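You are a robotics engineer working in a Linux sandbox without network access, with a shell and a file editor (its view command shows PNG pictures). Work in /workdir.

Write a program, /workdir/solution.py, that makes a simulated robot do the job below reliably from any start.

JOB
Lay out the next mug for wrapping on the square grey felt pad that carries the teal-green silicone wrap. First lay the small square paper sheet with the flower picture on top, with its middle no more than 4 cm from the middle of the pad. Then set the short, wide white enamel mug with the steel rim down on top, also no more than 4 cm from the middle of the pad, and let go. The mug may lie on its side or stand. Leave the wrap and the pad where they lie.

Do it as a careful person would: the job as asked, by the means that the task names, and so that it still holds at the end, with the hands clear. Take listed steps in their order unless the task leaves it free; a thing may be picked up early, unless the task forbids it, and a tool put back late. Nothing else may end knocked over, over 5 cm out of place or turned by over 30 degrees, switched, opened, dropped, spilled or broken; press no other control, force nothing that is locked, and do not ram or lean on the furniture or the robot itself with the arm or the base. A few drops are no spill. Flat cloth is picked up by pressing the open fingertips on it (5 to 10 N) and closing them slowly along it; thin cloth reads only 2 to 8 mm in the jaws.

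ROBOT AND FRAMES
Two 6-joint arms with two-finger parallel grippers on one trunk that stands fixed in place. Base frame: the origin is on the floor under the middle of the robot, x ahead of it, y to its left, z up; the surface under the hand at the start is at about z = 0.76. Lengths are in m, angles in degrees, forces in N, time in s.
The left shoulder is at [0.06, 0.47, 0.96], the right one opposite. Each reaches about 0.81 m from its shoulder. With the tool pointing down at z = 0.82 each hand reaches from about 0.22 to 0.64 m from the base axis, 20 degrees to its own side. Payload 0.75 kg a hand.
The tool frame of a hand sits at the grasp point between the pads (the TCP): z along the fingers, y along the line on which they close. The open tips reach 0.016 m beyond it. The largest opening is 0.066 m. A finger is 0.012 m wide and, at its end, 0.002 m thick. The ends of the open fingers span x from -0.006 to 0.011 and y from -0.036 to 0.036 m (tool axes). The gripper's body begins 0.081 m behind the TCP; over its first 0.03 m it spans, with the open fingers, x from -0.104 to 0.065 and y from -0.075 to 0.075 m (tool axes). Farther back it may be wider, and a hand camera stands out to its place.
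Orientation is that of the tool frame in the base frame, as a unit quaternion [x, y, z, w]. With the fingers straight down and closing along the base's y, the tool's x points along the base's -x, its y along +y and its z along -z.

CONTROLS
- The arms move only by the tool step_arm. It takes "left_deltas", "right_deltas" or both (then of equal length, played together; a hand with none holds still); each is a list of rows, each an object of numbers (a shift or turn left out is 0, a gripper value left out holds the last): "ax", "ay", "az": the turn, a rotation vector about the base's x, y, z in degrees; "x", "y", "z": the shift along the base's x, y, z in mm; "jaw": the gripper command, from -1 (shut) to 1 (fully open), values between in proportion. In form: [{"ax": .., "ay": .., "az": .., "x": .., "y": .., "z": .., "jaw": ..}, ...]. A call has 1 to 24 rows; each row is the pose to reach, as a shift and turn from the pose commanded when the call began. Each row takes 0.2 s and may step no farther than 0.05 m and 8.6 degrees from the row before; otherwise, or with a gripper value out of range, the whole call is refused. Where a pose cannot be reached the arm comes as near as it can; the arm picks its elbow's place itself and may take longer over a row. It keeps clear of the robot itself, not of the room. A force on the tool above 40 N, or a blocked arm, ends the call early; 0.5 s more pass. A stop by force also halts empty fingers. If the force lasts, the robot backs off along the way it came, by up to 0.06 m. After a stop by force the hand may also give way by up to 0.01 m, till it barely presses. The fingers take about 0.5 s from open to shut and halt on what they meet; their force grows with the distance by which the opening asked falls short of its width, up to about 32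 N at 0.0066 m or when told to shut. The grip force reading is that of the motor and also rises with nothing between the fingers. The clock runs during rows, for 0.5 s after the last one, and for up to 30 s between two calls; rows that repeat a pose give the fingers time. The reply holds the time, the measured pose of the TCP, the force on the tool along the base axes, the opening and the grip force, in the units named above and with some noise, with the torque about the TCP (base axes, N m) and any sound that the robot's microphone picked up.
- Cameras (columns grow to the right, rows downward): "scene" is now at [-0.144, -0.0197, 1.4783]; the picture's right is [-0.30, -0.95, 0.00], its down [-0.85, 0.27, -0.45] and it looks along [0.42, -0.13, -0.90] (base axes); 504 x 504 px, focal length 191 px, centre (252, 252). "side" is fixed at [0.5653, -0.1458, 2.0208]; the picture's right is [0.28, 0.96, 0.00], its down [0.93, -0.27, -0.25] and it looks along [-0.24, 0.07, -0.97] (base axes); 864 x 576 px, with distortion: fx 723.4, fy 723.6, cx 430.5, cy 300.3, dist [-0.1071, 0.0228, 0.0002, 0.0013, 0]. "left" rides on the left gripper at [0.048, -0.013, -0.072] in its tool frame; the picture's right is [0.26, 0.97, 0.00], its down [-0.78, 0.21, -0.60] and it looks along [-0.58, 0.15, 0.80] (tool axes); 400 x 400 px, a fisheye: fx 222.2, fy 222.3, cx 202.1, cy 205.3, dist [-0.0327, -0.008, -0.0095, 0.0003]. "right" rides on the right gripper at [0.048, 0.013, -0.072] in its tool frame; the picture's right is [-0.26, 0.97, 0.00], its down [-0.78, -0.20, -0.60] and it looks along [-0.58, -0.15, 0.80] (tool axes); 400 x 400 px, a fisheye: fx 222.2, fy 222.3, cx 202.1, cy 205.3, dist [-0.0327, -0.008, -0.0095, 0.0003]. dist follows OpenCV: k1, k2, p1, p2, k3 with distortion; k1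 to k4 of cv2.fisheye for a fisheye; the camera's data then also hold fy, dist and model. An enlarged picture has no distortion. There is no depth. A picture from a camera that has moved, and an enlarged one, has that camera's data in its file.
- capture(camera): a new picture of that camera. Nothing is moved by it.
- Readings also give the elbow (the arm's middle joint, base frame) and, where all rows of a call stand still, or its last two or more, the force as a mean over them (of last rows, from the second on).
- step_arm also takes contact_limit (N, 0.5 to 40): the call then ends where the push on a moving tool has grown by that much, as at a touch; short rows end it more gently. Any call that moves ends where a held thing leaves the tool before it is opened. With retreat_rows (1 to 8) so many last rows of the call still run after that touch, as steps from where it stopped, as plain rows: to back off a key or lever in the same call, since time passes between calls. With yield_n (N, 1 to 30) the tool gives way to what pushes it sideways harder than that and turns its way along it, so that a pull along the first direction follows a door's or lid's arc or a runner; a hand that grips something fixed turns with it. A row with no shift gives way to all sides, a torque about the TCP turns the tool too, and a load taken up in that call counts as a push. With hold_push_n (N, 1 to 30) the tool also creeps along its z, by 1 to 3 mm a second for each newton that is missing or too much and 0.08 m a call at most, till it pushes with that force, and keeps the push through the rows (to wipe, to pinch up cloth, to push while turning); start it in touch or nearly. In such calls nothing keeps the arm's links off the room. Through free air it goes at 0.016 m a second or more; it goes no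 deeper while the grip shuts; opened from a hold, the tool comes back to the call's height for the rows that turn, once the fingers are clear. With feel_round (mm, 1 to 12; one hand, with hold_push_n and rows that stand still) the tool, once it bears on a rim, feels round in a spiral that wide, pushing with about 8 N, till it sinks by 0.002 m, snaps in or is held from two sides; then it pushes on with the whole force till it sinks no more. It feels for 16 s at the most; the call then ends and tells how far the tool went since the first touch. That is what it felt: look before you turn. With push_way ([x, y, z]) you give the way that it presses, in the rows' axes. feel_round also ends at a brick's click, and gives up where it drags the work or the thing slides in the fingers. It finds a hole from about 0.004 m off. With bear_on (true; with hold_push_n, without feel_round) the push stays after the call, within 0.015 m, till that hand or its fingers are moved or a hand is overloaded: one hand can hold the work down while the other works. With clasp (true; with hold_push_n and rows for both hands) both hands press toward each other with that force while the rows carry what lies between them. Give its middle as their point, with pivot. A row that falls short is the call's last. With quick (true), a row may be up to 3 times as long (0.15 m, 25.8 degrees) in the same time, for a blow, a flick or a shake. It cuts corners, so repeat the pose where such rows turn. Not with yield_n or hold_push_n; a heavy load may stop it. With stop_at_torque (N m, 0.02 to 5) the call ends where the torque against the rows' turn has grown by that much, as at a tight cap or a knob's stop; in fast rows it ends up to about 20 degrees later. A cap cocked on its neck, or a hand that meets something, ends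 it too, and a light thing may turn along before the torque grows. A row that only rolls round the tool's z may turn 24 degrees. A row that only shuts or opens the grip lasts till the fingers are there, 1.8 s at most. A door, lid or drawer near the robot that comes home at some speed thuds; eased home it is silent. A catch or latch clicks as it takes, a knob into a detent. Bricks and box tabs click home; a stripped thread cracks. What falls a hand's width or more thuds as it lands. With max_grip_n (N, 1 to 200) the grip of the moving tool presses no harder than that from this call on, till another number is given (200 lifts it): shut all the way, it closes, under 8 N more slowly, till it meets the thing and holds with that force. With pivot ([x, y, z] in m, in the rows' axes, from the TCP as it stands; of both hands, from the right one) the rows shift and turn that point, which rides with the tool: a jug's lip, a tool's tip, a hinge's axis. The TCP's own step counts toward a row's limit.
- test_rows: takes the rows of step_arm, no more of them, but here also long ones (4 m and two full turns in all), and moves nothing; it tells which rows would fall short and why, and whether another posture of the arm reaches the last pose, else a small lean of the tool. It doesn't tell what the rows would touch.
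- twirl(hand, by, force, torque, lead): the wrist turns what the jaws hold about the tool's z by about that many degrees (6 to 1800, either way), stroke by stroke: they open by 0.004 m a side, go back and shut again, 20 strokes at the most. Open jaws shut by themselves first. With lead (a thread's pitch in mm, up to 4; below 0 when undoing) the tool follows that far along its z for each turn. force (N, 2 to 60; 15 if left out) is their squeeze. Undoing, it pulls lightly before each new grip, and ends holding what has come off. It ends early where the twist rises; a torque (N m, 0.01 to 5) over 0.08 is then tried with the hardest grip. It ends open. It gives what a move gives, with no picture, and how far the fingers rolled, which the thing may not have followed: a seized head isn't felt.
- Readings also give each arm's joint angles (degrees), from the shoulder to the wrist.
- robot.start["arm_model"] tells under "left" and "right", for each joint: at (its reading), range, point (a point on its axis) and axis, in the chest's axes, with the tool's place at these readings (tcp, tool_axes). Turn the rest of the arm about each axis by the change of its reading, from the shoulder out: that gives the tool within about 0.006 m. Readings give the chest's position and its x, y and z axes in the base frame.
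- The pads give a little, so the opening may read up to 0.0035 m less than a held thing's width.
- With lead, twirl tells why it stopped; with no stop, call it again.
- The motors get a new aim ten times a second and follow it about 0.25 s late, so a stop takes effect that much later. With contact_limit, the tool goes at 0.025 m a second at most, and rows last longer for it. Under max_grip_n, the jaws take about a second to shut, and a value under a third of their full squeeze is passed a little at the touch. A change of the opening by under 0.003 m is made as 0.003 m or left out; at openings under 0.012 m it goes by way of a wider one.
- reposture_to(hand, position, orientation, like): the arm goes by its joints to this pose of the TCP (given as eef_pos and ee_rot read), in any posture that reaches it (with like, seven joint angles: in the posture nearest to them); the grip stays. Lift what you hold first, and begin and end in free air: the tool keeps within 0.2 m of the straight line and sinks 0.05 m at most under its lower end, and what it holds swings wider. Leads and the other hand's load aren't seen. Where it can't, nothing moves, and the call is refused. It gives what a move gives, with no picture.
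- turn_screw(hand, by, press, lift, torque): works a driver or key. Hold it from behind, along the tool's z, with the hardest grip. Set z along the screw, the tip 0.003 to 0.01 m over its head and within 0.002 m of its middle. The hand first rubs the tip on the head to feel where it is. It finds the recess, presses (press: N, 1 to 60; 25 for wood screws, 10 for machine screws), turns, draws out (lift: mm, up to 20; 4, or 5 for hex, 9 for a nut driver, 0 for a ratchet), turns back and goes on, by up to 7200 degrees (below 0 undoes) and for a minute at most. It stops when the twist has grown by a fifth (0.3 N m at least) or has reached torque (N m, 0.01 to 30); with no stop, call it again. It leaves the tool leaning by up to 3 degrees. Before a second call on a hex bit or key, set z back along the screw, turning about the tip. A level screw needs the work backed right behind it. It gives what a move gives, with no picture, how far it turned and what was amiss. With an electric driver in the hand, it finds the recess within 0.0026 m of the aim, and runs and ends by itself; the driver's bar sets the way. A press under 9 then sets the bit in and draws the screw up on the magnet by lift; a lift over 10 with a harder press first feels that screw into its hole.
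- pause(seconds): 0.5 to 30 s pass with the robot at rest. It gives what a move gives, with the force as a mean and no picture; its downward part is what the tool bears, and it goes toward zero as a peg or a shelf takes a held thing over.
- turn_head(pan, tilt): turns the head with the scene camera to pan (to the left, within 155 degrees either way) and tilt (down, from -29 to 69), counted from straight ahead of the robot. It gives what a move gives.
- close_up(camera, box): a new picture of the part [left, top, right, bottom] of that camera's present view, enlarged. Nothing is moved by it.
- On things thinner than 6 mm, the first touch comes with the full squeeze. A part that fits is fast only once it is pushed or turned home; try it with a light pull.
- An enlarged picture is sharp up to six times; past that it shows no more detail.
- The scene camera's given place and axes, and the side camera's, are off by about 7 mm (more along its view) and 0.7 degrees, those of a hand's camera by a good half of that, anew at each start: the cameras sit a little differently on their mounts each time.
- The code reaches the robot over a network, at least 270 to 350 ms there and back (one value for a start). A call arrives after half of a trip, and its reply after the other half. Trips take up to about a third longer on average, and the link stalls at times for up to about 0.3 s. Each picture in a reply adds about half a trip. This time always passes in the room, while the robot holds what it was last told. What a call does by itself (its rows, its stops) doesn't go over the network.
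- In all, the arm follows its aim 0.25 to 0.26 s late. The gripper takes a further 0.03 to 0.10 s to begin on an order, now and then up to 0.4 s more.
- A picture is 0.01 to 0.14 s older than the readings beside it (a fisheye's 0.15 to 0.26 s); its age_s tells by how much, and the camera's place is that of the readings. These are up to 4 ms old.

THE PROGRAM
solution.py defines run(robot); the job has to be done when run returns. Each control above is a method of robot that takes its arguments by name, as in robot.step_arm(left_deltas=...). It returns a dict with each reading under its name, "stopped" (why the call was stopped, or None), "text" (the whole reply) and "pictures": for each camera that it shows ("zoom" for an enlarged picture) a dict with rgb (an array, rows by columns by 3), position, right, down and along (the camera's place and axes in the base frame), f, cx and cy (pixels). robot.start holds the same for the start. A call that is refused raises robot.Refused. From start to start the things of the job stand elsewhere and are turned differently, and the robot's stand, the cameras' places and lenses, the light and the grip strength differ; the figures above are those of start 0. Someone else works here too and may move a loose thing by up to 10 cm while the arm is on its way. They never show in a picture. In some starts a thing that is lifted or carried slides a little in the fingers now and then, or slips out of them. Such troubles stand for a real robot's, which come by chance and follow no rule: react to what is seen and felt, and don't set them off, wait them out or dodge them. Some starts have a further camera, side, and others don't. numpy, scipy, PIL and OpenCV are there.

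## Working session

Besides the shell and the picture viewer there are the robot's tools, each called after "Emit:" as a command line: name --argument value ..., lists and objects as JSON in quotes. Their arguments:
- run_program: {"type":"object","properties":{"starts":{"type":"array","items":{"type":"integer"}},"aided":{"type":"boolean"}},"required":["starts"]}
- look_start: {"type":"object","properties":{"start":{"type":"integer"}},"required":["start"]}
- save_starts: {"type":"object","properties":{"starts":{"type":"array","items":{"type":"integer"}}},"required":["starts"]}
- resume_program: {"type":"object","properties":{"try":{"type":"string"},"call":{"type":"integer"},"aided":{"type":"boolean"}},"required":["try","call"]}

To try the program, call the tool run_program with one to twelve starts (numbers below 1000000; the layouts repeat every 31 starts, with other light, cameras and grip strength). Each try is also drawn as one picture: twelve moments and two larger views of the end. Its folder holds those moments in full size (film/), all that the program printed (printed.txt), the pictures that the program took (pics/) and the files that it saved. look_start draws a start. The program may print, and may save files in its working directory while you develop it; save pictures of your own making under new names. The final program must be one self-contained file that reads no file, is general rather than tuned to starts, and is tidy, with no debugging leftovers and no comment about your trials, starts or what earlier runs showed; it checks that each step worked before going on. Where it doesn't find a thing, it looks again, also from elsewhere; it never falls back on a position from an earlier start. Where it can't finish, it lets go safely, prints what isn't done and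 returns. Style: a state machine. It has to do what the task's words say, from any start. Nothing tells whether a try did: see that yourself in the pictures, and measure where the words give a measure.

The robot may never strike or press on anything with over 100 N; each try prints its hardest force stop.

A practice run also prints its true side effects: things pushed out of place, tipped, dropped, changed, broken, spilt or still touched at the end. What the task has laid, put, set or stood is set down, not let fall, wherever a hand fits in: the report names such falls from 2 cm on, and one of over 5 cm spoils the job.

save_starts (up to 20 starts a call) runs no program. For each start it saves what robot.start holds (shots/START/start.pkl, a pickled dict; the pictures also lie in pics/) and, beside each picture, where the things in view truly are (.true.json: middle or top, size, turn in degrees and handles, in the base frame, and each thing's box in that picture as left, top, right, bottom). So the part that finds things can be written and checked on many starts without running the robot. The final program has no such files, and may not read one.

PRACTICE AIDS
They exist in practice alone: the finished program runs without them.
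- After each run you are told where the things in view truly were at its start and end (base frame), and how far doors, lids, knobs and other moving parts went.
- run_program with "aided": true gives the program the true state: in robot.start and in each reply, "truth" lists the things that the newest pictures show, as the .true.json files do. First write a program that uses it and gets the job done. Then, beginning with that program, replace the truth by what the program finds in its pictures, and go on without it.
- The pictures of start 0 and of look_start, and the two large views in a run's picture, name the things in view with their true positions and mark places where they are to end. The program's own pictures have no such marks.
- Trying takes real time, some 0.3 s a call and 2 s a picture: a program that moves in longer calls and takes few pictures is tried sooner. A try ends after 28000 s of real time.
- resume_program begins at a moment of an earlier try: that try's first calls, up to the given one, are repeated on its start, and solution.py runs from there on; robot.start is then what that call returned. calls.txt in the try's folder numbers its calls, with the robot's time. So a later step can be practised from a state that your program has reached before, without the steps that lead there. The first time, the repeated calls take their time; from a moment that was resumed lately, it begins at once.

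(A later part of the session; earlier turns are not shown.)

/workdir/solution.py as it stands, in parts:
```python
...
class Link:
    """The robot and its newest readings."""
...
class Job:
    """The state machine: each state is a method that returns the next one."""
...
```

Emit:
run_program --starts '[2015,2016,2020,2022,2028,2030,2031,2032,2033,2037,2040,2044]'

```text
start 2015: the program ran to its end; ended at 135 s after 96 calls; force stops 0; side effects: none; picture: runs/027_start2015/film.png
truly, at the start (base frame, m): coaster transfer sheet middle [0.4, 0.21, 0.761], its own corners [[0.447, 0.262, 0.762], [0.453, 0.163, 0.761], [0.353, 0.157, 0.762], [0.348, 0.257, 0.762]], 100% lying open; pressing pad middle [0.35, -0.013, 0.766], turned 14.0 degrees; enamel mug middle [0.294, -0.311, 0.799], turned -162.0 degrees; teal silicone wrap middle [0.35, -0.013, 0.774], its own corners [[0.266, -0.098, 0.778], [0.466, -0.043, 0.778], [0.435, 0.072, 0.778], [0.234, 0.017, 0.778]], 100% lying open; teal silicone wrap hasp middle [0.456, 0.016, 0.786], turned to 124.1 degrees (shut 0.0, open -80.0); teal silicone wrap latch bar middle [0.457, 0.016, 0.776], turned 15.0 degrees; teal silicone wrap hook bar middle [0.24, -0.044, 0.776], turned 15.0 degrees; butcher paper sheet middle [0.59, -0.216, 0.76], its own corners [[0.572, -0.067, 0.76], [0.47, -0.307, 0.761], [0.608, -0.365, 0.761], [0.71, -0.126, 0.76]], 100% lying open; tumbler lid middle [0.592, 0.088, 0.768], turned -70.0 degrees; trivet middle [0.63, -0.47, 0.769], turned -85.0 degrees; steel tumbler middle [0.739, 0.019, 0.802], turned -64.0 degrees; basket release button middle [0.771, 0.181, 0.95], slid to -0.0 (shut 0.0, open 0.005); coaster blank middle [0.58, -0.62, 0.762], turned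 -84.0 degrees; tumbler transfer paper middle [0.745, 0.016, 0.806], its own corners [[0.684, -0.033, 0.838], [0.7, -0.051, 0.806], [0.831, 0.022, 0.812], [0.813, 0.044, 0.839]], 30% lying open
truly, at the end (base frame, m): coaster transfer sheet middle [0.356, -0.009, 0.775], its own corners [[0.414, 0.031, 0.776], [0.396, -0.067, 0.775], [0.297, -0.048, 0.775], [0.324, 0.039, 0.777]], 100% lying open; pressing pad middle [0.35, -0.013, 0.766], turned 14.0 degrees; enamel mug middle [0.344, -0.007, 0.813], turned 173.0 degrees; oven glove middle [0.342, 0.771, 0.774], turned -86.0 degrees; coaster blank middle [0.58, -0.62, 0.762], turned -84.0 degrees; narrow heat tape roll middle [0.645, 0.602, 0.824], turned 43.0 degrees; tape drum middle [0.647, 0.6, 0.825], turned to -0.0 degrees (shut 0.0, open 360.0); trivet middle [0.63, -0.47, 0.769], turned -85.0 degrees; tape dispenser middle [0.634, 0.588, 0.801], turned 43.0 degrees
truly, parts that move: teal silicone wrap hasp turns from 0 (shut) to -80 (open) degrees: 124.1 at the start, 124.1 to 124.2 on the way, 124.2 at the end; basket release button slides from 0 (shut) to 5 (open) mm: -0 at the start, -0 to -0 on the way, -0 at the end; tape drum turns from 0 (shut) to 360 (open) degrees: -0 at the start, -0 to -0 on the way, -0 at the end; air fryer drawer slides from 0 (shut) to 235 (open) mm: 0 at the start, 0 to 0 on the way, 0 at the end
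carry_mug: stopped in row 6 (right hand): the held thing left the tool; the commanded pose is now the measured one
Done.

start 2016: the program ran to its end; ended at 98 s after 68 calls; force stops 0; side effects: none; picture: runs/027_start2016/film.png
truly, at the start (base frame, m): coaster transfer sheet middle [0.4, 0.21, 0.761], its own corners [[0.447, 0.262, 0.762], [0.453, 0.163, 0.761], [0.353, 0.157, 0.762], [0.348, 0.257, 0.762]], 100% lying open; pressing pad middle [0.351, 0.008, 0.766], turned -88.0 degrees; enamel mug middle [0.415, -0.238, 0.799], turned 96.0 degrees; teal silicone wrap hasp middle [0.357, -0.102, 0.786], turned to 124.0 degrees (shut 0.0, open -80.0); teal silicone wrap latch bar middle [0.357, -0.103, 0.776], turned -87.0 degrees; teal silicone wrap middle [0.351, 0.008, 0.774], its own corners [[0.286, 0.109, 0.778], [0.297, -0.099, 0.778], [0.416, -0.093, 0.778], [0.405, 0.115, 0.778]], 100% lying open; teal silicone wrap hook bar middle [0.345, 0.122, 0.776], turned -87.0 degrees; butcher paper sheet middle [0.59, -0.216, 0.76], its own corners [[0.572, -0.067, 0.76], [0.47, -0.307, 0.761], [0.608, -0.365, 0.761], [0.71, -0.126, 0.76]], 100% lying open; tumbler lid middle [0.592, 0.088, 0.768], turned -70.0 degrees; steel tumbler middle [0.739, 0.019, 0.802], turned -64.0 degrees; basket release button middle [0.771, 0.181, 0.95], slid to -0.0 (shut 0.0, open 0.005); tumbler transfer paper middle [0.745, 0.016, 0.806], its own corners [[0.684, -0.033, 0.838], [0.7, -0.051, 0.806], [0.831, 0.022, 0.812], [0.813, 0.044, 0.839]], 30% lying open; air fryer timer dial middle [0.797, 0.242, 1.045], turned to 0.0 degrees (shut 0.0, open 300.0); trivet middle [0.63, -0.47, 0.769], turned -85.0 degrees
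truly, at the end (base frame, m): coaster transfer sheet middle [0.348, 0.009, 0.775], its own corners [[0.408, 0.046, 0.776], [0.385, -0.051, 0.775], [0.287, -0.027, 0.775], [0.32, 0.058, 0.779]], 100% lying open; pressing pad middle [0.351, 0.008, 0.766], turned -88.0 degrees; enamel mug middle [0.348, 0.017, 0.813], turned 96.0 degrees; oven glove middle [0.342, 0.771, 0.774], turned -86.0 degrees; coaster blank middle [0.58, -0.62, 0.762], turned -84.0 degrees; narrow heat tape roll middle [0.645, 0.602, 0.824], turned 43.0 degrees; tape drum middle [0.647, 0.6, 0.825], turned to -0.0 degrees (shut 0.0, open 360.0); tape dispenser middle [0.634, 0.588, 0.801], turned 43.0 degrees; trivet middle [0.63, -0.47, 0.769], turned -85.0 degrees
truly, parts that move: teal silicone wrap hasp turns from 0 (shut) to -80 (open) degrees: 124 at the start, 124 to 124.1 on the way, 124.1 at the end; basket release button slides from 0 (shut) to 5 (open) mm: -0 at the start, -0 to -0 on the way, -0 at the end; air fryer timer dial turns from 0 (shut) to 300 (open) degrees: 0 at the start, 0 to 0 on the way, 0 at the end; tape drum turns from 0 (shut) to 360 (open) degrees: -0 at the start, -0 to -0 on the way, -0 at the end; air fryer drawer slides from 0 (shut) to 235 (open) mm: 0 at the start, 0 to 0 on the way, 0 at the end
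Done.

start 2020: the program ran to its end; ended at 100 s after 70 calls; force stops 0; side effects: none; picture: runs/027_start2020/film.png
truly, at the start (base frame, m): coaster transfer sheet middle [0.4, 0.21, 0.761], its own corners [[0.447, 0.262, 0.762], [0.453, 0.163, 0.761], [0.353, 0.157, 0.762], [0.347, 0.257, 0.762]], 100% lying open; pressing pad middle [0.346, 0.005, 0.766], turned -93.0 degrees; enamel mug middle [0.281, -0.234, 0.799], turned -149.0 degrees; teal silicone wrap hasp middle [0.343, -0.105, 0.786], turned to 124.0 degrees (shut 0.0, open -80.0); teal silicone wrap latch bar middle [0.343, -0.106, 0.776], turned -92.0 degrees; butcher paper sheet middle [0.59, -0.216, 0.76], its own corners [[0.572, -0.067, 0.76], [0.47, -0.306, 0.761], [0.609, -0.365, 0.761], [0.71, -0.126, 0.76]], 100% lying open; teal silicone wrap hook bar middle [0.349, 0.119, 0.776], turned -92.0 degrees; teal silicone wrap middle [0.346, 0.005, 0.774], its own corners [[0.29, 0.111, 0.778], [0.283, -0.097, 0.778], [0.402, -0.101, 0.778], [0.409, 0.107, 0.778]], 100% lying open; trivet middle [0.63, -0.47, 0.769], turned -85.0 degrees; tumbler lid middle [0.592, 0.088, 0.768], turned -70.0 degrees; steel tumbler middle [0.739, 0.019, 0.802], turned -64.0 degrees; tumbler transfer paper middle [0.745, 0.017, 0.806], its own corners [[0.684, -0.033, 0.838], [0.7, -0.051, 0.806], [0.831, 0.022, 0.812], [0.813, 0.044, 0.839]], 30% lying open
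truly, at the end (base frame, m): coaster transfer sheet middle [0.341, 0.004, 0.775], its own corners [[0.406, 0.031, 0.775], [0.368, -0.061, 0.775], [0.276, -0.024, 0.776], [0.318, 0.058, 0.776]], 100% lying open; pressing pad middle [0.346, 0.005, 0.766], turned -93.0 degrees; enamel mug middle [0.336, 0.0, 0.813], turned 171.0 degrees; oven glove middle [0.342, 0.771, 0.774], turned -86.0 degrees; coaster blank middle [0.58, -0.62, 0.762], turned -84.0 degrees; narrow heat tape roll middle [0.645, 0.603, 0.824], turned 43.0 degrees; tape drum middle [0.647, 0.6, 0.825], turned to -0.0 degrees (shut 0.0, open 360.0); tape dispenser middle [0.634, 0.588, 0.801], turned 43.0 degrees; trivet middle [0.63, -0.47, 0.769], turned -85.0 degrees
truly, parts that move: teal silicone wrap hasp turns from 0 (shut) to -80 (open) degrees: 124 at the start, 124 to 124.1 on the way, 124.1 at the end; tape drum turns from 0 (shut) to 360 (open) degrees: -0 at the start, -0 to -0 on the way, -0 at the end
Done.

start 2022: the program ran to its end; ended at 102 s after 70 calls; force stops 0; side effects: none; picture: runs/027_start2022/film.png
truly, at the start (base frame, m): coaster transfer sheet middle [0.4, 0.26, 0.761], its own corners [[0.447, 0.312, 0.762], [0.453, 0.213, 0.761], [0.353, 0.207, 0.762], [0.347, 0.307, 0.762]], 100% lying open; pressing pad middle [0.32, -0.056, 0.766], turned 110.0 degrees; enamel mug middle [0.352, -0.3, 0.799], turned -28.0 degrees; teal silicone wrap hook bar middle [0.361, -0.163, 0.776], turned 111.0 degrees; oven glove middle [0.342, 0.821, 0.774], turned -86.0 degrees; coaster blank middle [0.58, -0.57, 0.762], turned -84.0 degrees
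truly, at the end (base frame, m): coaster transfer sheet middle [0.316, -0.038, 0.775], its own corners [[0.38, -0.008, 0.777], [0.345, -0.102, 0.776], [0.251, -0.066, 0.775], [0.295, 0.012, 0.781]], 100% lying open; pressing pad middle [0.315, -0.051, 0.766], turned 108.0 degrees; enamel mug middle [0.322, -0.052, 0.813], turned -33.0 degrees; coaster blank middle [0.58, -0.57, 0.762], turned -84.0 degrees; oven glove middle [0.342, 0.821, 0.774], turned -86.0 degrees; tape drum middle [0.647, 0.65, 0.825], turned to -0.0 degrees (shut 0.0, open 360.0); narrow heat tape roll middle [0.645, 0.653, 0.824], turned 43.0 degrees; trivet middle [0.63, -0.42, 0.769], turned -85.0 degrees; tape dispenser middle [0.634, 0.638, 0.801], turned 43.0 degrees; teal silicone wrap hook bar middle [0.351, -0.159, 0.776], turned 109.0 degrees
truly, parts that move: tape drum turns from 0 (shut) to 360 (open) degrees: -0 at the start, -0 to -0 on the way, -0 at the end; teal silicone wrap hasp turns from 0 (shut) to -80 (open) degrees: 124.1 at the start, 124.1 to 124.2 on the way, 124.2 at the end; air fryer drawer slides from 0 (shut) to 235 (open) mm: 0 at the start, 0 to 0 on the way, 0 at the end
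Done.

start 2028: the program ran to its end; ended at 117 s after 78 calls; force stops 0; side effects: none; picture: runs/027_start2028/film.png
truly, at the start (base frame, m): coaster transfer sheet middle [0.45, 0.16, 0.761], its own corners [[0.497, 0.212, 0.762], [0.503, 0.113, 0.761], [0.403, 0.107, 0.762], [0.398, 0.207, 0.762]], 100% lying open; pressing pad middle [0.39, -0.066, 0.766], turned 111.0 degrees; enamel mug middle [0.37, -0.3, 0.799], turned 162.0 degrees; teal silicone wrap hook bar middle [0.433, -0.172, 0.776], turned 112.0 degrees; teal silicone wrap hasp middle [0.348, 0.036, 0.786], turned to 124.1 degrees (shut 0.0, open -80.0); teal silicone wrap latch bar middle [0.348, 0.037, 0.776], turned 112.0 degrees; teal silicone wrap middle [0.39, -0.066, 0.774], its own corners [[0.484, -0.139, 0.778], [0.405, 0.053, 0.778], [0.295, 0.008, 0.778], [0.374, -0.185, 0.778]], 100% lying open; butcher paper sheet middle [0.64, -0.266, 0.76], its own corners [[0.622, -0.117, 0.76], [0.52, -0.357, 0.761], [0.658, -0.415, 0.761], [0.76, -0.176, 0.76]], 100% lying open
truly, at the end (base frame, m): coaster transfer sheet middle [0.392, -0.047, 0.776], its own corners [[0.453, -0.012, 0.776], [0.426, -0.108, 0.775], [0.329, -0.081, 0.775], [0.369, -0.006, 0.775]], 100% lying open; pressing pad middle [0.39, -0.066, 0.766], turned 111.0 degrees; enamel mug middle [0.377, -0.066, 0.813], turned 166.0 degrees; oven glove middle [0.392, 0.721, 0.774], turned -86.0 degrees; narrow heat tape roll middle [0.695, 0.552, 0.824], turned 43.0 degrees; tape drum middle [0.697, 0.55, 0.825], turned to -0.0 degrees (shut 0.0, open 360.0); coaster blank middle [0.63, -0.67, 0.762], turned -84.0 degrees; trivet middle [0.68, -0.52, 0.769], turned -85.0 degrees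; tape dispenser middle [0.684, 0.538, 0.801], turned 43.0 degrees; teal silicone wrap hook bar middle [0.433, -0.172, 0.776], turned 112.0 degrees
truly, parts that move: teal silicone wrap hasp turns from 0 (shut) to -80 (open) degrees: 124.1 at the start, 124.1 to 124.1 on the way, 124.1 at the end; tape drum turns from 0 (shut) to 360 (open) degrees: -0 at the start, -0 to -0 on the way, -0 at the end; basket release button slides from 0 (shut) to 5 (open) mm: -0 at the start, -0 to -0 on the way, -0 at the end; button guard slides from 0 (shut) to 22 (open) mm: 0 at the start, 0 to 0 on the way, 0 at the end
grip_mug: the mug has moved
Done.

start 2030: the program ran to its end; ended at 126 s after 88 calls; force stops 0; side effects: none; picture: runs/027_start2030/film.png
truly, at the start (base frame, m): coaster transfer sheet middle [0.45, 0.16, 0.761], its own corners [[0.497, 0.212, 0.762], [0.503, 0.113, 0.761], [0.403, 0.107, 0.762], [0.398, 0.207, 0.762]], 100% lying open; pressing pad middle [0.357, -0.037, 0.766], turned -90.0 degrees; enamel mug middle [0.426, -0.334, 0.799], turned -33.0 degrees; teal silicone wrap hasp middle [0.359, -0.147, 0.786], turned to 124.0 degrees (shut 0.0, open -80.0); teal silicone wrap latch bar middle [0.359, -0.148, 0.776], turned -89.0 degrees; teal silicone wrap hook bar middle [0.355, 0.077, 0.776], turned -89.0 degrees; teal silicone wrap middle [0.357, -0.037, 0.774], its own corners [[0.296, 0.066, 0.778], [0.299, -0.142, 0.778], [0.418, -0.14, 0.778], [0.415, 0.068, 0.778]], 100% lying open; butcher paper sheet middle [0.64, -0.266, 0.76], its own corners [[0.622, -0.117, 0.76], [0.52, -0.357, 0.761], [0.658, -0.415, 0.761], [0.76, -0.176, 0.76]], 100% lying open; tumbler lid middle [0.642, 0.038, 0.768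], turned -70.0 degrees
truly, at the end (base frame, m): coaster transfer sheet middle [0.365, -0.029, 0.775], its own corners [[0.427, 0.004, 0.776], [0.397, -0.091, 0.776], [0.302, -0.062, 0.774], [0.341, 0.023, 0.774]], 100% lying open; pressing pad middle [0.357, -0.037, 0.766], turned -90.0 degrees; enamel mug middle [0.365, -0.036, 0.813], turned -37.0 degrees; oven glove middle [0.392, 0.721, 0.774], turned -86.0 degrees; narrow heat tape roll middle [0.695, 0.552, 0.824], turned 43.0 degrees; tape drum middle [0.697, 0.55, 0.825], turned to -0.0 degrees (shut 0.0, open 360.0); coaster blank middle [0.63, -0.67, 0.762], turned -84.0 degrees; tape dispenser middle [0.684, 0.538, 0.801], turned 43.0 degrees; trivet middle [0.68, -0.52, 0.769], turned -85.0 degrees; teal silicone wrap hasp middle [0.359, -0.147, 0.786], turned to 124.1 degrees (shut 0.0, open -80.0)
truly, parts that move: teal silicone wrap hasp turns from 0 (shut) to -80 (open) degrees: 124 at the start, 124 to 124.1 on the way, 124.1 at the end; tape drum turns from 0 (shut) to 360 (open) degrees: -0 at the start, -0 to -0 on the way, -0 at the end; basket release button slides from 0 (shut) to 5 (open) mm: -0 at the start, -0 to -0 on the way, -0 at the end; button guard slides from 0 (shut) to 22 (open) mm: 0 at the start, 0 to 0 on the way, 0 at the end; air fryer drawer slides from 0 (shut) to 235 (open) mm: 0 at the start, 0 to 0 on the way, 0 at the end
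lift_sheet: the sheet has stayed down
Done.

start 2031: the program ran to its end; ended at 111 s after 80 calls; force stops 0; side effects: none; picture: runs/027_start2031/film.png
truly, at the start (base frame, m): coaster transfer sheet middle [0.4, 0.21, 0.761], its own corners [[0.447, 0.262, 0.762], [0.453, 0.163, 0.761], [0.353, 0.157, 0.762], [0.348, 0.257, 0.762]], 100% lying open; pressing pad middle [0.365, -0.028, 0.766], turned -98.0 degrees; enamel mug middle [0.309, -0.388, 0.799], turned -77.0 degrees; teal silicone wrap hasp middle [0.352, -0.138, 0.786], turned to 124.0 degrees (shut 0.0, open -80.0); teal silicone wrap latch bar middle [0.352, -0.138, 0.776], turned -97.0 degrees; teal silicone wrap hook bar middle [0.379, 0.086, 0.776], turned -97.0 degrees; teal silicone wrap middle [0.365, -0.028, 0.774], its own corners [[0.318, 0.082, 0.778], [0.293, -0.124, 0.778], [0.412, -0.138, 0.778], [0.436, 0.068, 0.778]], 100% lying open; butcher paper sheet middle [0.59, -0.216, 0.76], its own corners [[0.572, -0.067, 0.76], [0.47, -0.307, 0.761], [0.608, -0.365, 0.761], [0.71, -0.126, 0.76]], 100% lying open; tumbler lid middle [0.592, 0.088, 0.768], turned -70.0 degrees
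truly, at the end (base frame, m): coaster transfer sheet middle [0.348, -0.03, 0.775], its own corners [[0.41, 0.005, 0.776], [0.383, -0.091, 0.776], [0.287, -0.065, 0.776], [0.322, 0.019, 0.778]], 100% lying open; pressing pad middle [0.365, -0.028, 0.766], turned -98.0 degrees; enamel mug middle [0.36, -0.041, 0.813], turned -64.0 degrees; oven glove middle [0.342, 0.771, 0.774], turned -86.0 degrees; coaster blank middle [0.58, -0.62, 0.762], turned -84.0 degrees; narrow heat tape roll middle [0.645, 0.602, 0.824], turned 43.0 degrees; tape drum middle [0.647, 0.6, 0.825], turned to -0.0 degrees (shut 0.0, open 360.0); trivet middle [0.63, -0.47, 0.769], turned -85.0 degrees; tape dispenser middle [0.634, 0.588, 0.801], turned 43.0 degrees
truly, parts that move: teal silicone wrap hasp turns from 0 (shut) to -80 (open) degrees: 124 at the start, 124 to 124.1 on the way, 124.1 at the end; tape drum turns from 0 (shut) to 360 (open) degrees: -0 at the start, -0 to -0 on the way, -0 at the end; basket release button slides from 0 (shut) to 5 (open) mm: -0 at the start, -0 to -0 on the way, -0 at the end; button guard slides from 0 (shut) to 22 (open) mm: 0 at the start, 0 to 0 on the way, 0 at the end; air fryer drawer slides from 0 (shut) to 235 (open) mm: 0 at the start, 0 to 0 on the way, 0 at the end
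grip_mug: the mug has moved
Done.

start 2032: the program ran to its end; ended at 117 s after 80 calls; force stops 0; side effects: none; picture: runs/027_start2032/film.png
truly, at the start (base frame, m): coaster transfer sheet middle [0.4, 0.26, 0.761], its own corners [[0.447, 0.312, 0.762], [0.453, 0.213, 0.761], [0.353, 0.207, 0.762], [0.348, 0.307, 0.762]], 100% lying open; pressing pad middle [0.369, 0.031, 0.766], turned -100.0 degrees; enamel mug middle [0.252, -0.227, 0.799], turned 152.0 degrees; teal silicone wrap hasp middle [0.352, -0.078, 0.786], turned to 124.0 degrees (shut 0.0, open -80.0); teal silicone wrap latch bar middle [0.352, -0.079, 0.776], turned -99.0 degrees; teal silicone wrap hook bar middle [0.387, 0.144, 0.776], turned -99.0 degrees; teal silicone wrap middle [0.369, 0.031, 0.774], its own corners [[0.326, 0.143, 0.778], [0.294, -0.063, 0.778], [0.412, -0.081, 0.778], [0.444, 0.124, 0.778]], 100% lying open; tumbler lid middle [0.592, 0.138, 0.768], turned -70.0 degrees; button guard middle [0.77, 0.23, 0.956], slid to 0.0 (shut 0.0, open 0.022); basket release button middle [0.771, 0.231, 0.95], slid to -0.0 (shut 0.0, open 0.005); butcher paper sheet middle [0.59, -0.166, 0.76], its own corners [[0.572, -0.017, 0.76], [0.47, -0.257, 0.761], [0.609, -0.315, 0.761], [0.71, -0.076, 0.76]], 100% lying open; air fryer timer dial middle [0.797, 0.292, 1.045], turned to 0.0 degrees (shut 0.0, open 300.0); steel tumbler middle [0.739, 0.069, 0.802], turned -64.0 degrees; air fryer temperature dial middle [0.819, 0.339, 1.066], turned to 0.0 degrees (shut 0.0, open 240.0); tumbler transfer paper middle [0.745, 0.066, 0.806], its own corners [[0.684, 0.017, 0.838], [0.7, -0.001, 0.806], [0.831, 0.072, 0.812], [0.813, 0.094, 0.839]], 30%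 lying open; air fryer drawer middle [0.803, 0.306, 0.864], slid to 0.0 (shut 0.0, open 0.235)
truly, at the end (base frame, m): coaster transfer sheet middle [0.363, 0.031, 0.775], its own corners [[0.423, 0.069, 0.775], [0.401, -0.029, 0.776], [0.303, -0.007, 0.776], [0.334, 0.079, 0.778]], 100% lying open; pressing pad middle [0.369, 0.031, 0.766], turned -100.0 degrees; enamel mug middle [0.356, 0.044, 0.813], turned 146.0 degrees; coaster blank middle [0.58, -0.57, 0.762], turned -84.0 degrees; oven glove middle [0.342, 0.821, 0.774], turned -86.0 degrees; tape drum middle [0.647, 0.65, 0.825], turned to -0.0 degrees (shut 0.0, open 360.0); narrow heat tape roll middle [0.645, 0.652, 0.824], turned 43.0 degrees; trivet middle [0.63, -0.42, 0.769], turned -85.0 degrees; tape dispenser middle [0.634, 0.638, 0.801], turned 43.0 degrees
truly, parts that move: teal silicone wrap hasp turns from 0 (shut) to -80 (open) degrees: 124 at the start, 124 to 124.1 on the way, 124.1 at the end; button guard slides from 0 (shut) to 22 (open) mm: 0 at the start, 0 to 0 on the way, 0 at the end; basket release button slides from 0 (shut) to 5 (open) mm: -0 at the start, -0 to -0 on the way, -0 at the end; air fryer timer dial turns from 0 (shut) to 300 (open) degrees: 0 at the start, 0 to 0 on the way, 0 at the end; air fryer temperature dial turns from 0 (shut) to 240 (open) degrees: 0 at the start, 0 to 0 on the way, 0 at the end; air fryer drawer slides from 0 (shut) to 235 (open) mm: 0 at the start, 0 to 0 on the way, 0 at the end; tape drum turns from 0 (shut) to 360 (open) degrees: -0 at the start, -0 to -0 on the way, -0 at the end
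grip_mug: the mug has moved
Done.

start 2033: the program ran to its end; ended at 102 s after 68 calls; force stops 0; side effects: none; picture: runs/027_start2033/film.png
truly, at the start (base frame, m): coaster transfer sheet middle [0.4, 0.16, 0.761], its own corners [[0.447, 0.212, 0.762], [0.453, 0.113, 0.761], [0.353, 0.107, 0.762], [0.347, 0.207, 0.762]], 100% lying open; pressing pad middle [0.309, -0.033, 0.766], turned -87.0 degrees; enamel mug middle [0.347, -0.335, 0.799], turned -48.0 degrees; teal silicone wrap hook bar middle [0.302, 0.081, 0.776], turned -86.0 degrees; trivet middle [0.63, -0.52, 0.769], turned -85.0 degrees; teal silicone wrap middle [0.309, -0.033, 0.774], its own corners [[0.243, 0.067, 0.778], [0.256, -0.141, 0.778], [0.375, -0.133, 0.778], [0.362, 0.075, 0.778]], 100% lying open; coaster blank middle [0.58, -0.67, 0.762], turned -84.0 degrees; tumbler lid middle [0.592, 0.038, 0.768], turned -70.0 degrees; butcher paper sheet middle [0.59, -0.266, 0.76], its own corners [[0.572, -0.117, 0.76], [0.47, -0.356, 0.761], [0.609, -0.415, 0.761], [0.71, -0.176, 0.76]], 100% lying open; teal silicone wrap hasp middle [0.316, -0.143, 0.786], turned to 124.1 degrees (shut 0.0, open -80.0); teal silicone wrap latch bar middle [0.316, -0.144, 0.776], turned -86.0 degrees; coaster blank middle [0.705, -0.674, 0.762], turned -95.0 degrees; button guard middle [0.77, 0.13, 0.956], slid to 0.0 (shut 0.0, open 0.022); basket release button middle [0.771, 0.131, 0.95], slid to -0.0 (shut 0.0, open 0.005); blank mug middle [0.842, -0.508, 0.808], turned -115.0 degrees; steel tumbler middle [0.739, -0.031, 0.802], turned -64.0 degrees
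truly, at the end (base frame, m): coaster transfer sheet middle [0.3, -0.037, 0.775], its own corners [[0.368, -0.017, 0.776], [0.32, -0.105, 0.776], [0.232, -0.057, 0.775], [0.283, 0.019, 0.777]], 100% lying open; pressing pad middle [0.309, -0.033, 0.766], turned -87.0 degrees; enamel mug middle [0.312, -0.041, 0.813], turned -54.0 degrees; oven glove middle [0.342, 0.721, 0.774], turned -86.0 degrees; narrow heat tape roll middle [0.645, 0.553, 0.824], turned 43.0 degrees; tape drum middle [0.647, 0.55, 0.825], turned to -0.0 degrees (shut 0.0, open 360.0); tape dispenser middle [0.634, 0.538, 0.801], turned 43.0 degrees; trivet middle [0.63, -0.52, 0.769], turned -85.0 degrees; coaster blank middle [0.58, -0.67, 0.762], turned -84.0 degrees; teal silicone wrap hasp middle [0.316, -0.143, 0.786], turned to 124.1 degrees (shut 0.0, open -80.0)
truly, parts that move: teal silicone wrap hasp turns from 0 (shut) to -80 (open) degrees: 124.1 at the start, 124.1 to 124.1 on the way, 124.1 at the end; button guard slides from 0 (shut) to 22 (open) mm: 0 at the start, 0 to 0 on the way, 0 at the end; basket release button slides from 0 (shut) to 5 (open) mm: -0 at the start, -0 to -0 on the way, -0 at the end; tape drum turns from 0 (shut) to 360 (open) degrees: -0 at the start, -0 to -0 on the way, -0 at the end
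Done.

start 2037: the program ran to its end; ended at 99 s after 67 calls; force stops 0; side effects: none; picture: runs/027_start2037/film.png
truly, at the start (base frame, m): coaster transfer sheet middle [0.4, 0.21, 0.761], its own corners [[0.447, 0.262, 0.762], [0.453, 0.163, 0.761], [0.353, 0.157, 0.762], [0.348, 0.257, 0.762]], 100% lying open; pressing pad middle [0.323, 0.024, 0.766], turned 87.0 degrees; enamel mug middle [0.321, -0.37, 0.799], turned 180.0 degrees; teal silicone wrap hook bar middle [0.318, -0.09, 0.776], turned 88.0 degrees; teal silicone wrap hasp middle [0.327, 0.134, 0.786], turned to 124.0 degrees (shut 0.0, open -80.0); teal silicone wrap latch bar middle [0.327, 0.135, 0.776], turned 88.0 degrees; teal silicone wrap middle [0.323, 0.024, 0.774], its own corners [[0.378, -0.082, 0.778], [0.387, 0.126, 0.778], [0.268, 0.13, 0.778], [0.259, -0.078, 0.778]], 100% lying open; butcher paper sheet middle [0.59, -0.216, 0.76], its own corners [[0.572, -0.067, 0.76], [0.47, -0.307, 0.761], [0.608, -0.365, 0.761], [0.71, -0.126, 0.76]], 100% lying open; tumbler lid middle [0.592, 0.088, 0.768], turned -70.0 degrees; button guard middle [0.77, 0.18, 0.956], slid to 0.0 (shut 0.0, open 0.022); basket release button middle [0.771, 0.181, 0.95], slid to -0.0 (shut 0.0, open 0.005); air fryer timer dial middle [0.797, 0.242, 1.045], turned to 0.0 degrees (shut 0.0, open 300.0)
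truly, at the end (base frame, m): coaster transfer sheet middle [0.316, 0.024, 0.775], its own corners [[0.381, 0.051, 0.775], [0.342, -0.041, 0.775], [0.25, -0.002, 0.777], [0.295, 0.077, 0.778]], 100% lying open; pressing pad middle [0.323, 0.024, 0.766], turned 87.0 degrees; enamel mug middle [0.315, 0.027, 0.813], turned 178.0 degrees; oven glove middle [0.342, 0.771, 0.774], turned -86.0 degrees; narrow heat tape roll middle [0.645, 0.602, 0.824], turned 43.0 degrees; tape drum middle [0.647, 0.6, 0.825], turned to -0.0 degrees (shut 0.0, open 360.0); coaster blank middle [0.58, -0.62, 0.762], turned -84.0 degrees; tape dispenser middle [0.634, 0.588, 0.801], turned 43.0 degrees; trivet middle [0.63, -0.47, 0.769], turned -85.0 degrees
truly, parts that move: teal silicone wrap hasp turns from 0 (shut) to -80 (open) degrees: 124 at the start, 124 to 124.1 on the way, 124.1 at the end; button guard slides from 0 (shut) to 22 (open) mm: 0 at the start, 0 to 0 on the way, 0 at the end; basket release button slides from 0 (shut) to 5 (open) mm: -0 at the start, -0 to -0 on the way, -0 at the end; air fryer timer dial turns from 0 (shut) to 300 (open) degrees: 0 at the start, 0 to 0 on the way, 0 at the end; tape drum turns from 0 (shut) to 360 (open) degrees: -0 at the start, -0 to -0 on the way, -0 at the end
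Done.

start 2040: the program ran to its end; ended at 103 s after 66 calls; force stops 0; side effects: none; picture: runs/027_start2040/film.png
truly, at the start (base frame, m): coaster transfer sheet middle [0.45, 0.16, 0.761], its own corners [[0.497, 0.212, 0.762], [0.503, 0.113, 0.761], [0.403, 0.107, 0.762], [0.398, 0.207, 0.762]], 100% lying open; pressing pad middle [0.417, -0.065, 0.766], turned -106.0 degrees; enamel mug middle [0.318, -0.385, 0.799], turned 166.0 degrees; teal silicone wrap hook bar middle [0.446, 0.046, 0.776], turned -104.0 degrees; teal silicone wrap middle [0.417, -0.065, 0.774], its own corners [[0.385, 0.05, 0.778], [0.333, -0.151, 0.778], [0.449, -0.181, 0.778], [0.501, 0.021, 0.778]], 100% lying open; teal silicone wrap hasp middle [0.389, -0.172, 0.786], turned to 124.1 degrees (shut 0.0, open -80.0); teal silicone wrap latch bar middle [0.389, -0.172, 0.776], turned -104.0 degrees; tumbler lid middle [0.642, 0.038, 0.768], turned -70.0 degrees; butcher paper sheet middle [0.64, -0.266, 0.76], its own corners [[0.622, -0.117, 0.76], [0.52, -0.357, 0.761], [0.658, -0.415, 0.761], [0.76, -0.176, 0.76]], 100% lying open
truly, at the end (base frame, m): coaster transfer sheet middle [0.414, -0.061, 0.775], its own corners [[0.472, -0.02, 0.776], [0.454, -0.119, 0.775], [0.355, -0.1, 0.775], [0.382, -0.013, 0.78]], 100% lying open; pressing pad middle [0.416, -0.064, 0.766], turned -105.0 degrees; enamel mug middle [0.408, -0.065, 0.813], turned 163.0 degrees; oven glove middle [0.392, 0.721, 0.774], turned -86.0 degrees; teal silicone wrap hasp middle [0.388, -0.17, 0.786], turned to 124.1 degrees (shut 0.0, open -80.0); narrow heat tape roll middle [0.695, 0.552, 0.824], turned 43.0 degrees; tape drum middle [0.697, 0.55, 0.825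], turned to -0.0 degrees (shut 0.0, open 360.0); teal silicone wrap latch bar middle [0.388, -0.171, 0.776], turned -104.0 degrees; coaster blank middle [0.63, -0.67, 0.762], turned -84.0 degrees; trivet middle [0.68, -0.52, 0.769], turned -85.0 degrees; tape dispenser middle [0.684, 0.538, 0.801], turned 43.0 degrees
truly, parts that move: teal silicone wrap hasp turns from 0 (shut) to -80 (open) degrees: 124.1 at the start, 124.1 to 124.1 on the way, 124.1 at the end; tape drum turns from 0 (shut) to 360 (open) degrees: -0 at the start, -0 to -0 on the way, -0 at the end; basket release button slides from 0 (shut) to 5 (open) mm: -0 at the start, -0 to -0 on the way, -0 at the end; button guard slides from 0 (shut) to 22 (open) mm: 0 at the start, 0 to 0 on the way, 0 at the end
Done.

start 2044: the program ran to its end; ended at 100 s after 68 calls; force stops 0; side effects: none; picture: runs/027_start2044/film.png
truly, at the start (base frame, m): coaster transfer sheet middle [0.4, 0.16, 0.761], its own corners [[0.447, 0.212, 0.762], [0.453, 0.113, 0.761], [0.353, 0.107, 0.762], [0.348, 0.207, 0.762]], 100% lying open; pressing pad middle [0.368, -0.044, 0.766], turned 96.0 degrees; enamel mug middle [0.321, -0.249, 0.799], turned 171.0 degrees; butcher paper sheet middle [0.59, -0.266, 0.76], its own corners [[0.572, -0.117, 0.76], [0.47, -0.357, 0.761], [0.608, -0.415, 0.761], [0.71, -0.176, 0.76]], 100% lying open; teal silicone wrap hasp middle [0.355, 0.065, 0.786], turned to 124.1 degrees (shut 0.0, open -80.0); teal silicone wrap latch bar middle [0.355, 0.066, 0.776], turned 97.0 degrees; teal silicone wrap hook bar middle [0.381, -0.158, 0.776], turned 97.0 degrees; trivet middle [0.63, -0.52, 0.769], turned -85.0 degrees; teal silicone wrap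 middle [0.368, -0.044, 0.774], its own corners [[0.439, -0.14, 0.778], [0.415, 0.066, 0.778], [0.297, 0.052, 0.778], [0.321, -0.154, 0.778]], 100% lying open; seam tape middle [0.725, -0.086, 0.806], turned -55.0 degrees; coaster blank middle [0.58, -0.67, 0.762], turned -84.0 degrees; tumbler lid middle [0.592, 0.038, 0.768], turned -70.0 degrees; blank mug middle [0.842, -0.508, 0.808], turned -115.0 degrees; steel tumbler middle [0.739, -0.031, 0.802], turned -64.0 degrees; tumbler transfer paper middle [0.745, -0.034, 0.806], its own corners [[0.684, -0.083, 0.838], [0.7, -0.101, 0.806], [0.831, -0.028, 0.812], [0.813, -0.006, 0.839]], 30% lying open
truly, at the end (base frame, m): coaster transfer sheet middle [0.362, -0.054, 0.775], its own corners [[0.423, -0.018, 0.775], [0.397, -0.115, 0.776], [0.3, -0.09, 0.776], [0.331, -0.001, 0.775]], 100% lying open; pressing pad middle [0.368, -0.044, 0.766], turned 96.0 degrees; enamel mug middle [0.366, -0.045, 0.813], turned 166.0 degrees; oven glove middle [0.342, 0.721, 0.774], turned -86.0 degrees; narrow heat tape roll middle [0.645, 0.552, 0.824], turned 43.0 degrees; tape drum middle [0.647, 0.55, 0.825], turned to -0.0 degrees (shut 0.0, open 360.0); trivet middle [0.63, -0.52, 0.769], turned -85.0 degrees; tape dispenser middle [0.634, 0.538, 0.801], turned 43.0 degrees; coaster blank middle [0.58, -0.67, 0.762], turned -84.0 degrees; teal silicone wrap hook bar middle [0.381, -0.157, 0.776], turned 97.0 degrees
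truly, parts that move: teal silicone wrap hasp turns from 0 (shut) to -80 (open) degrees: 124.1 at the start, 124.1 to 124.2 on the way, 124.2 at the end; tape drum turns from 0 (shut) to 360 (open) degrees: -0 at the start, -0 to -0 on the way, -0 at the end; air fryer drawer slides from 0 (shut) to 235 (open) mm: 0 at the start, 0 to 0 on the way, 0 at the end
Done.
```

View /workdir/runs/027_start2015/film.png

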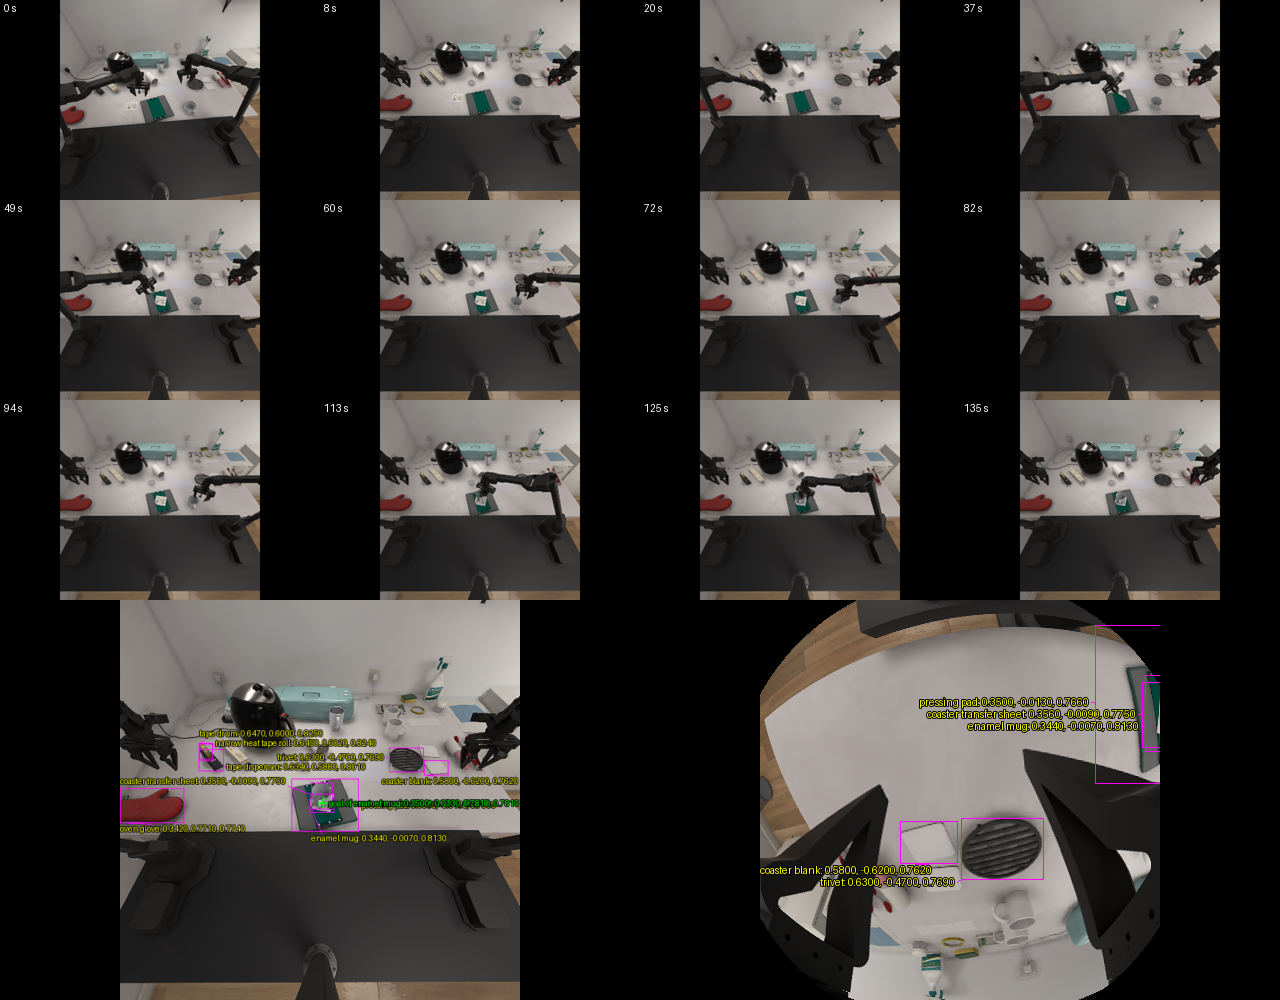

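View /workdir/runs/027_start2022/film.png

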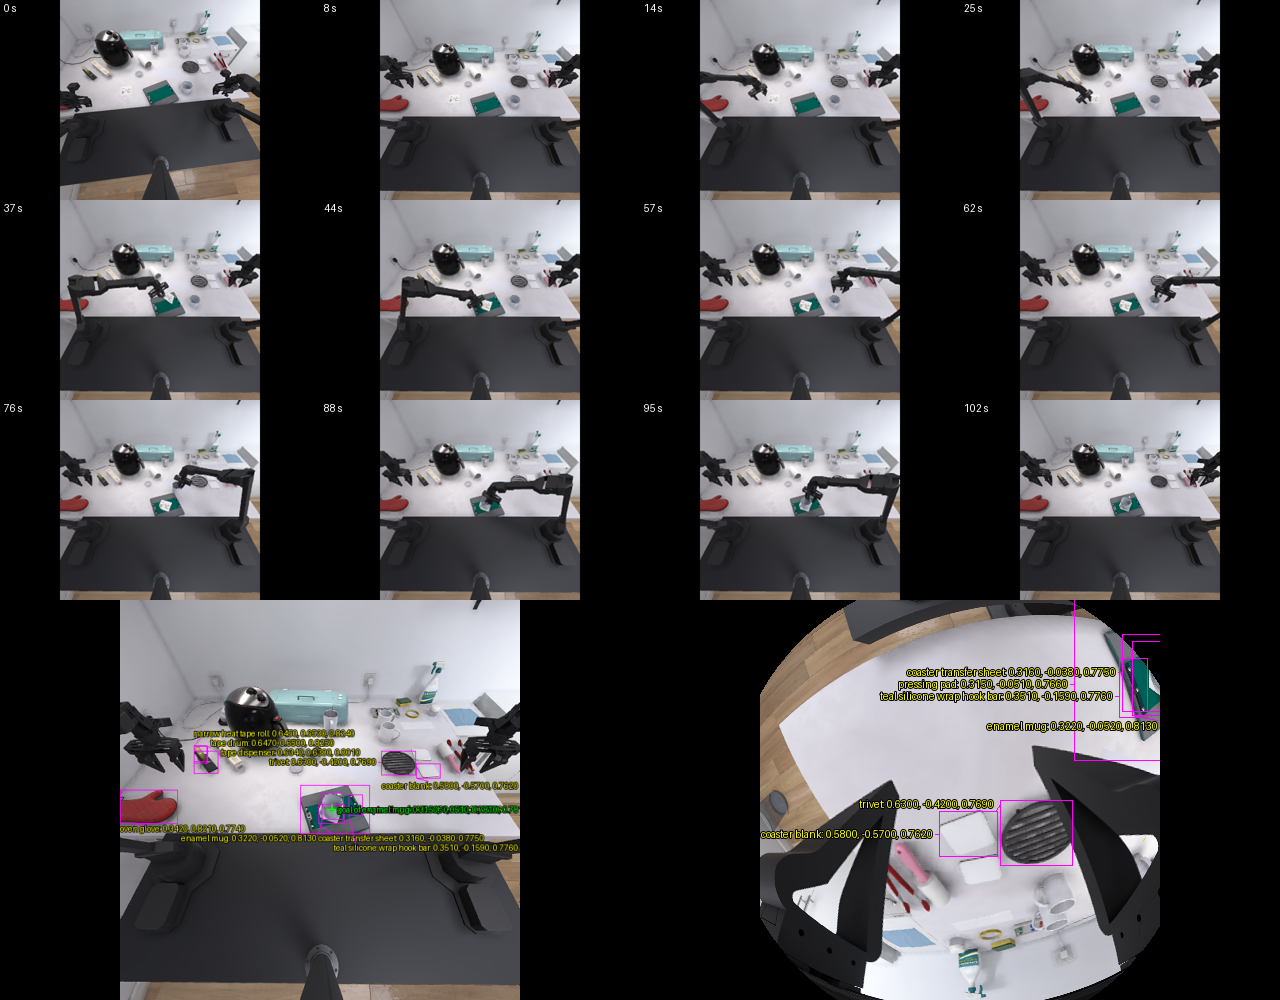

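```bash
cd /workdir && cp solution.py final_v1.py && sed -n 20,40p runs/027_start2022/calls.txt; ls runs/027_start2022 runs/027_start2022/pics | head -50
```

```text
20 24.3 s step_arm
21 24.7 s capture
22 26.6 s step_arm
23 28.5 s step_arm
24 31.1 s step_arm
25 31.5 s close_up
26 32.2 s close_up
27 37.0 s step_arm
28 40.4 s step_arm
29 41.5 s step_arm
30 43.9 s step_arm
31 46.0 s step_arm
32 47.7 s step_arm
33 51.5 s step_arm
34 51.8 s close_up
35 52.7 s close_up
36 53.3 s close_up
37 54.0 s close_up
38 54.5 s capture
39 57.2 s step_arm
40 57.5 s capture
runs/027_start2022:
calls.txt
film
film.png
pics
printed.txt
solution.py

runs/027_start2022/pics:
000_left.json
000_left.png
000_right.json
000_right.png
000_scene.json
000_scene.png
000_side.json
000_side.png
007_scene.json
007_scene.png
008_zoom.json
008_zoom.png
009_zoom.json
009_zoom.png
010_zoom.json
010_zoom.png
011_zoom.json
011_zoom.png
012_left.json
012_left.png
015_left.json
015_left.png
016_zoom.json
016_zoom.png
018_left.json
018_left.png
021_left.json
021_left.png
024_left.json
024_left.png
030_zoom.json
030_zoom.png
031_zoom.json
031_zoom.png
042_zoom.json
042_zoom.png
043_zoom.json
043_zoom.png
044_zoom.json
044_zoom.png
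045_zoom.json
```

```bash
cd /workdir && cp final_v1.py solution.py && cat >> solution.py <<'E'

_call=Link.call
def _c(self,control,**k):
    rep=_call(self,control,**k)
    if getattr(self,'spy',0) and control=='step_arm':
        r=self.robot.close_up(camera='scene',box=[200,200,400,400]); t=r['truth']; t=t.get('things',t) if isinstance(t,dict) else t
        d={x['name']:x for x in t}; s=d.get('coaster transfer sheet')
        print({a:round(b,1) for a,b in k['left_deltas'][-1].items() if abs(b)>.5},rep['left_eef_pos'],rep['left_ft_force'],'P',d['pressing pad']['centre'],s and [round(q[2]*1000) for q in s['own_corners']])
    return rep
Link.call=_c
_lay=Job.lay_sheet
def lay_sheet(self):
    self.link.spy=1; print(self.arm.shift_error,self.arm.turn_error.as_rotvec(degrees=True)); _lay(self)
Job.lay_sheet=lay_sheet
E
```

```text
(no output)
```

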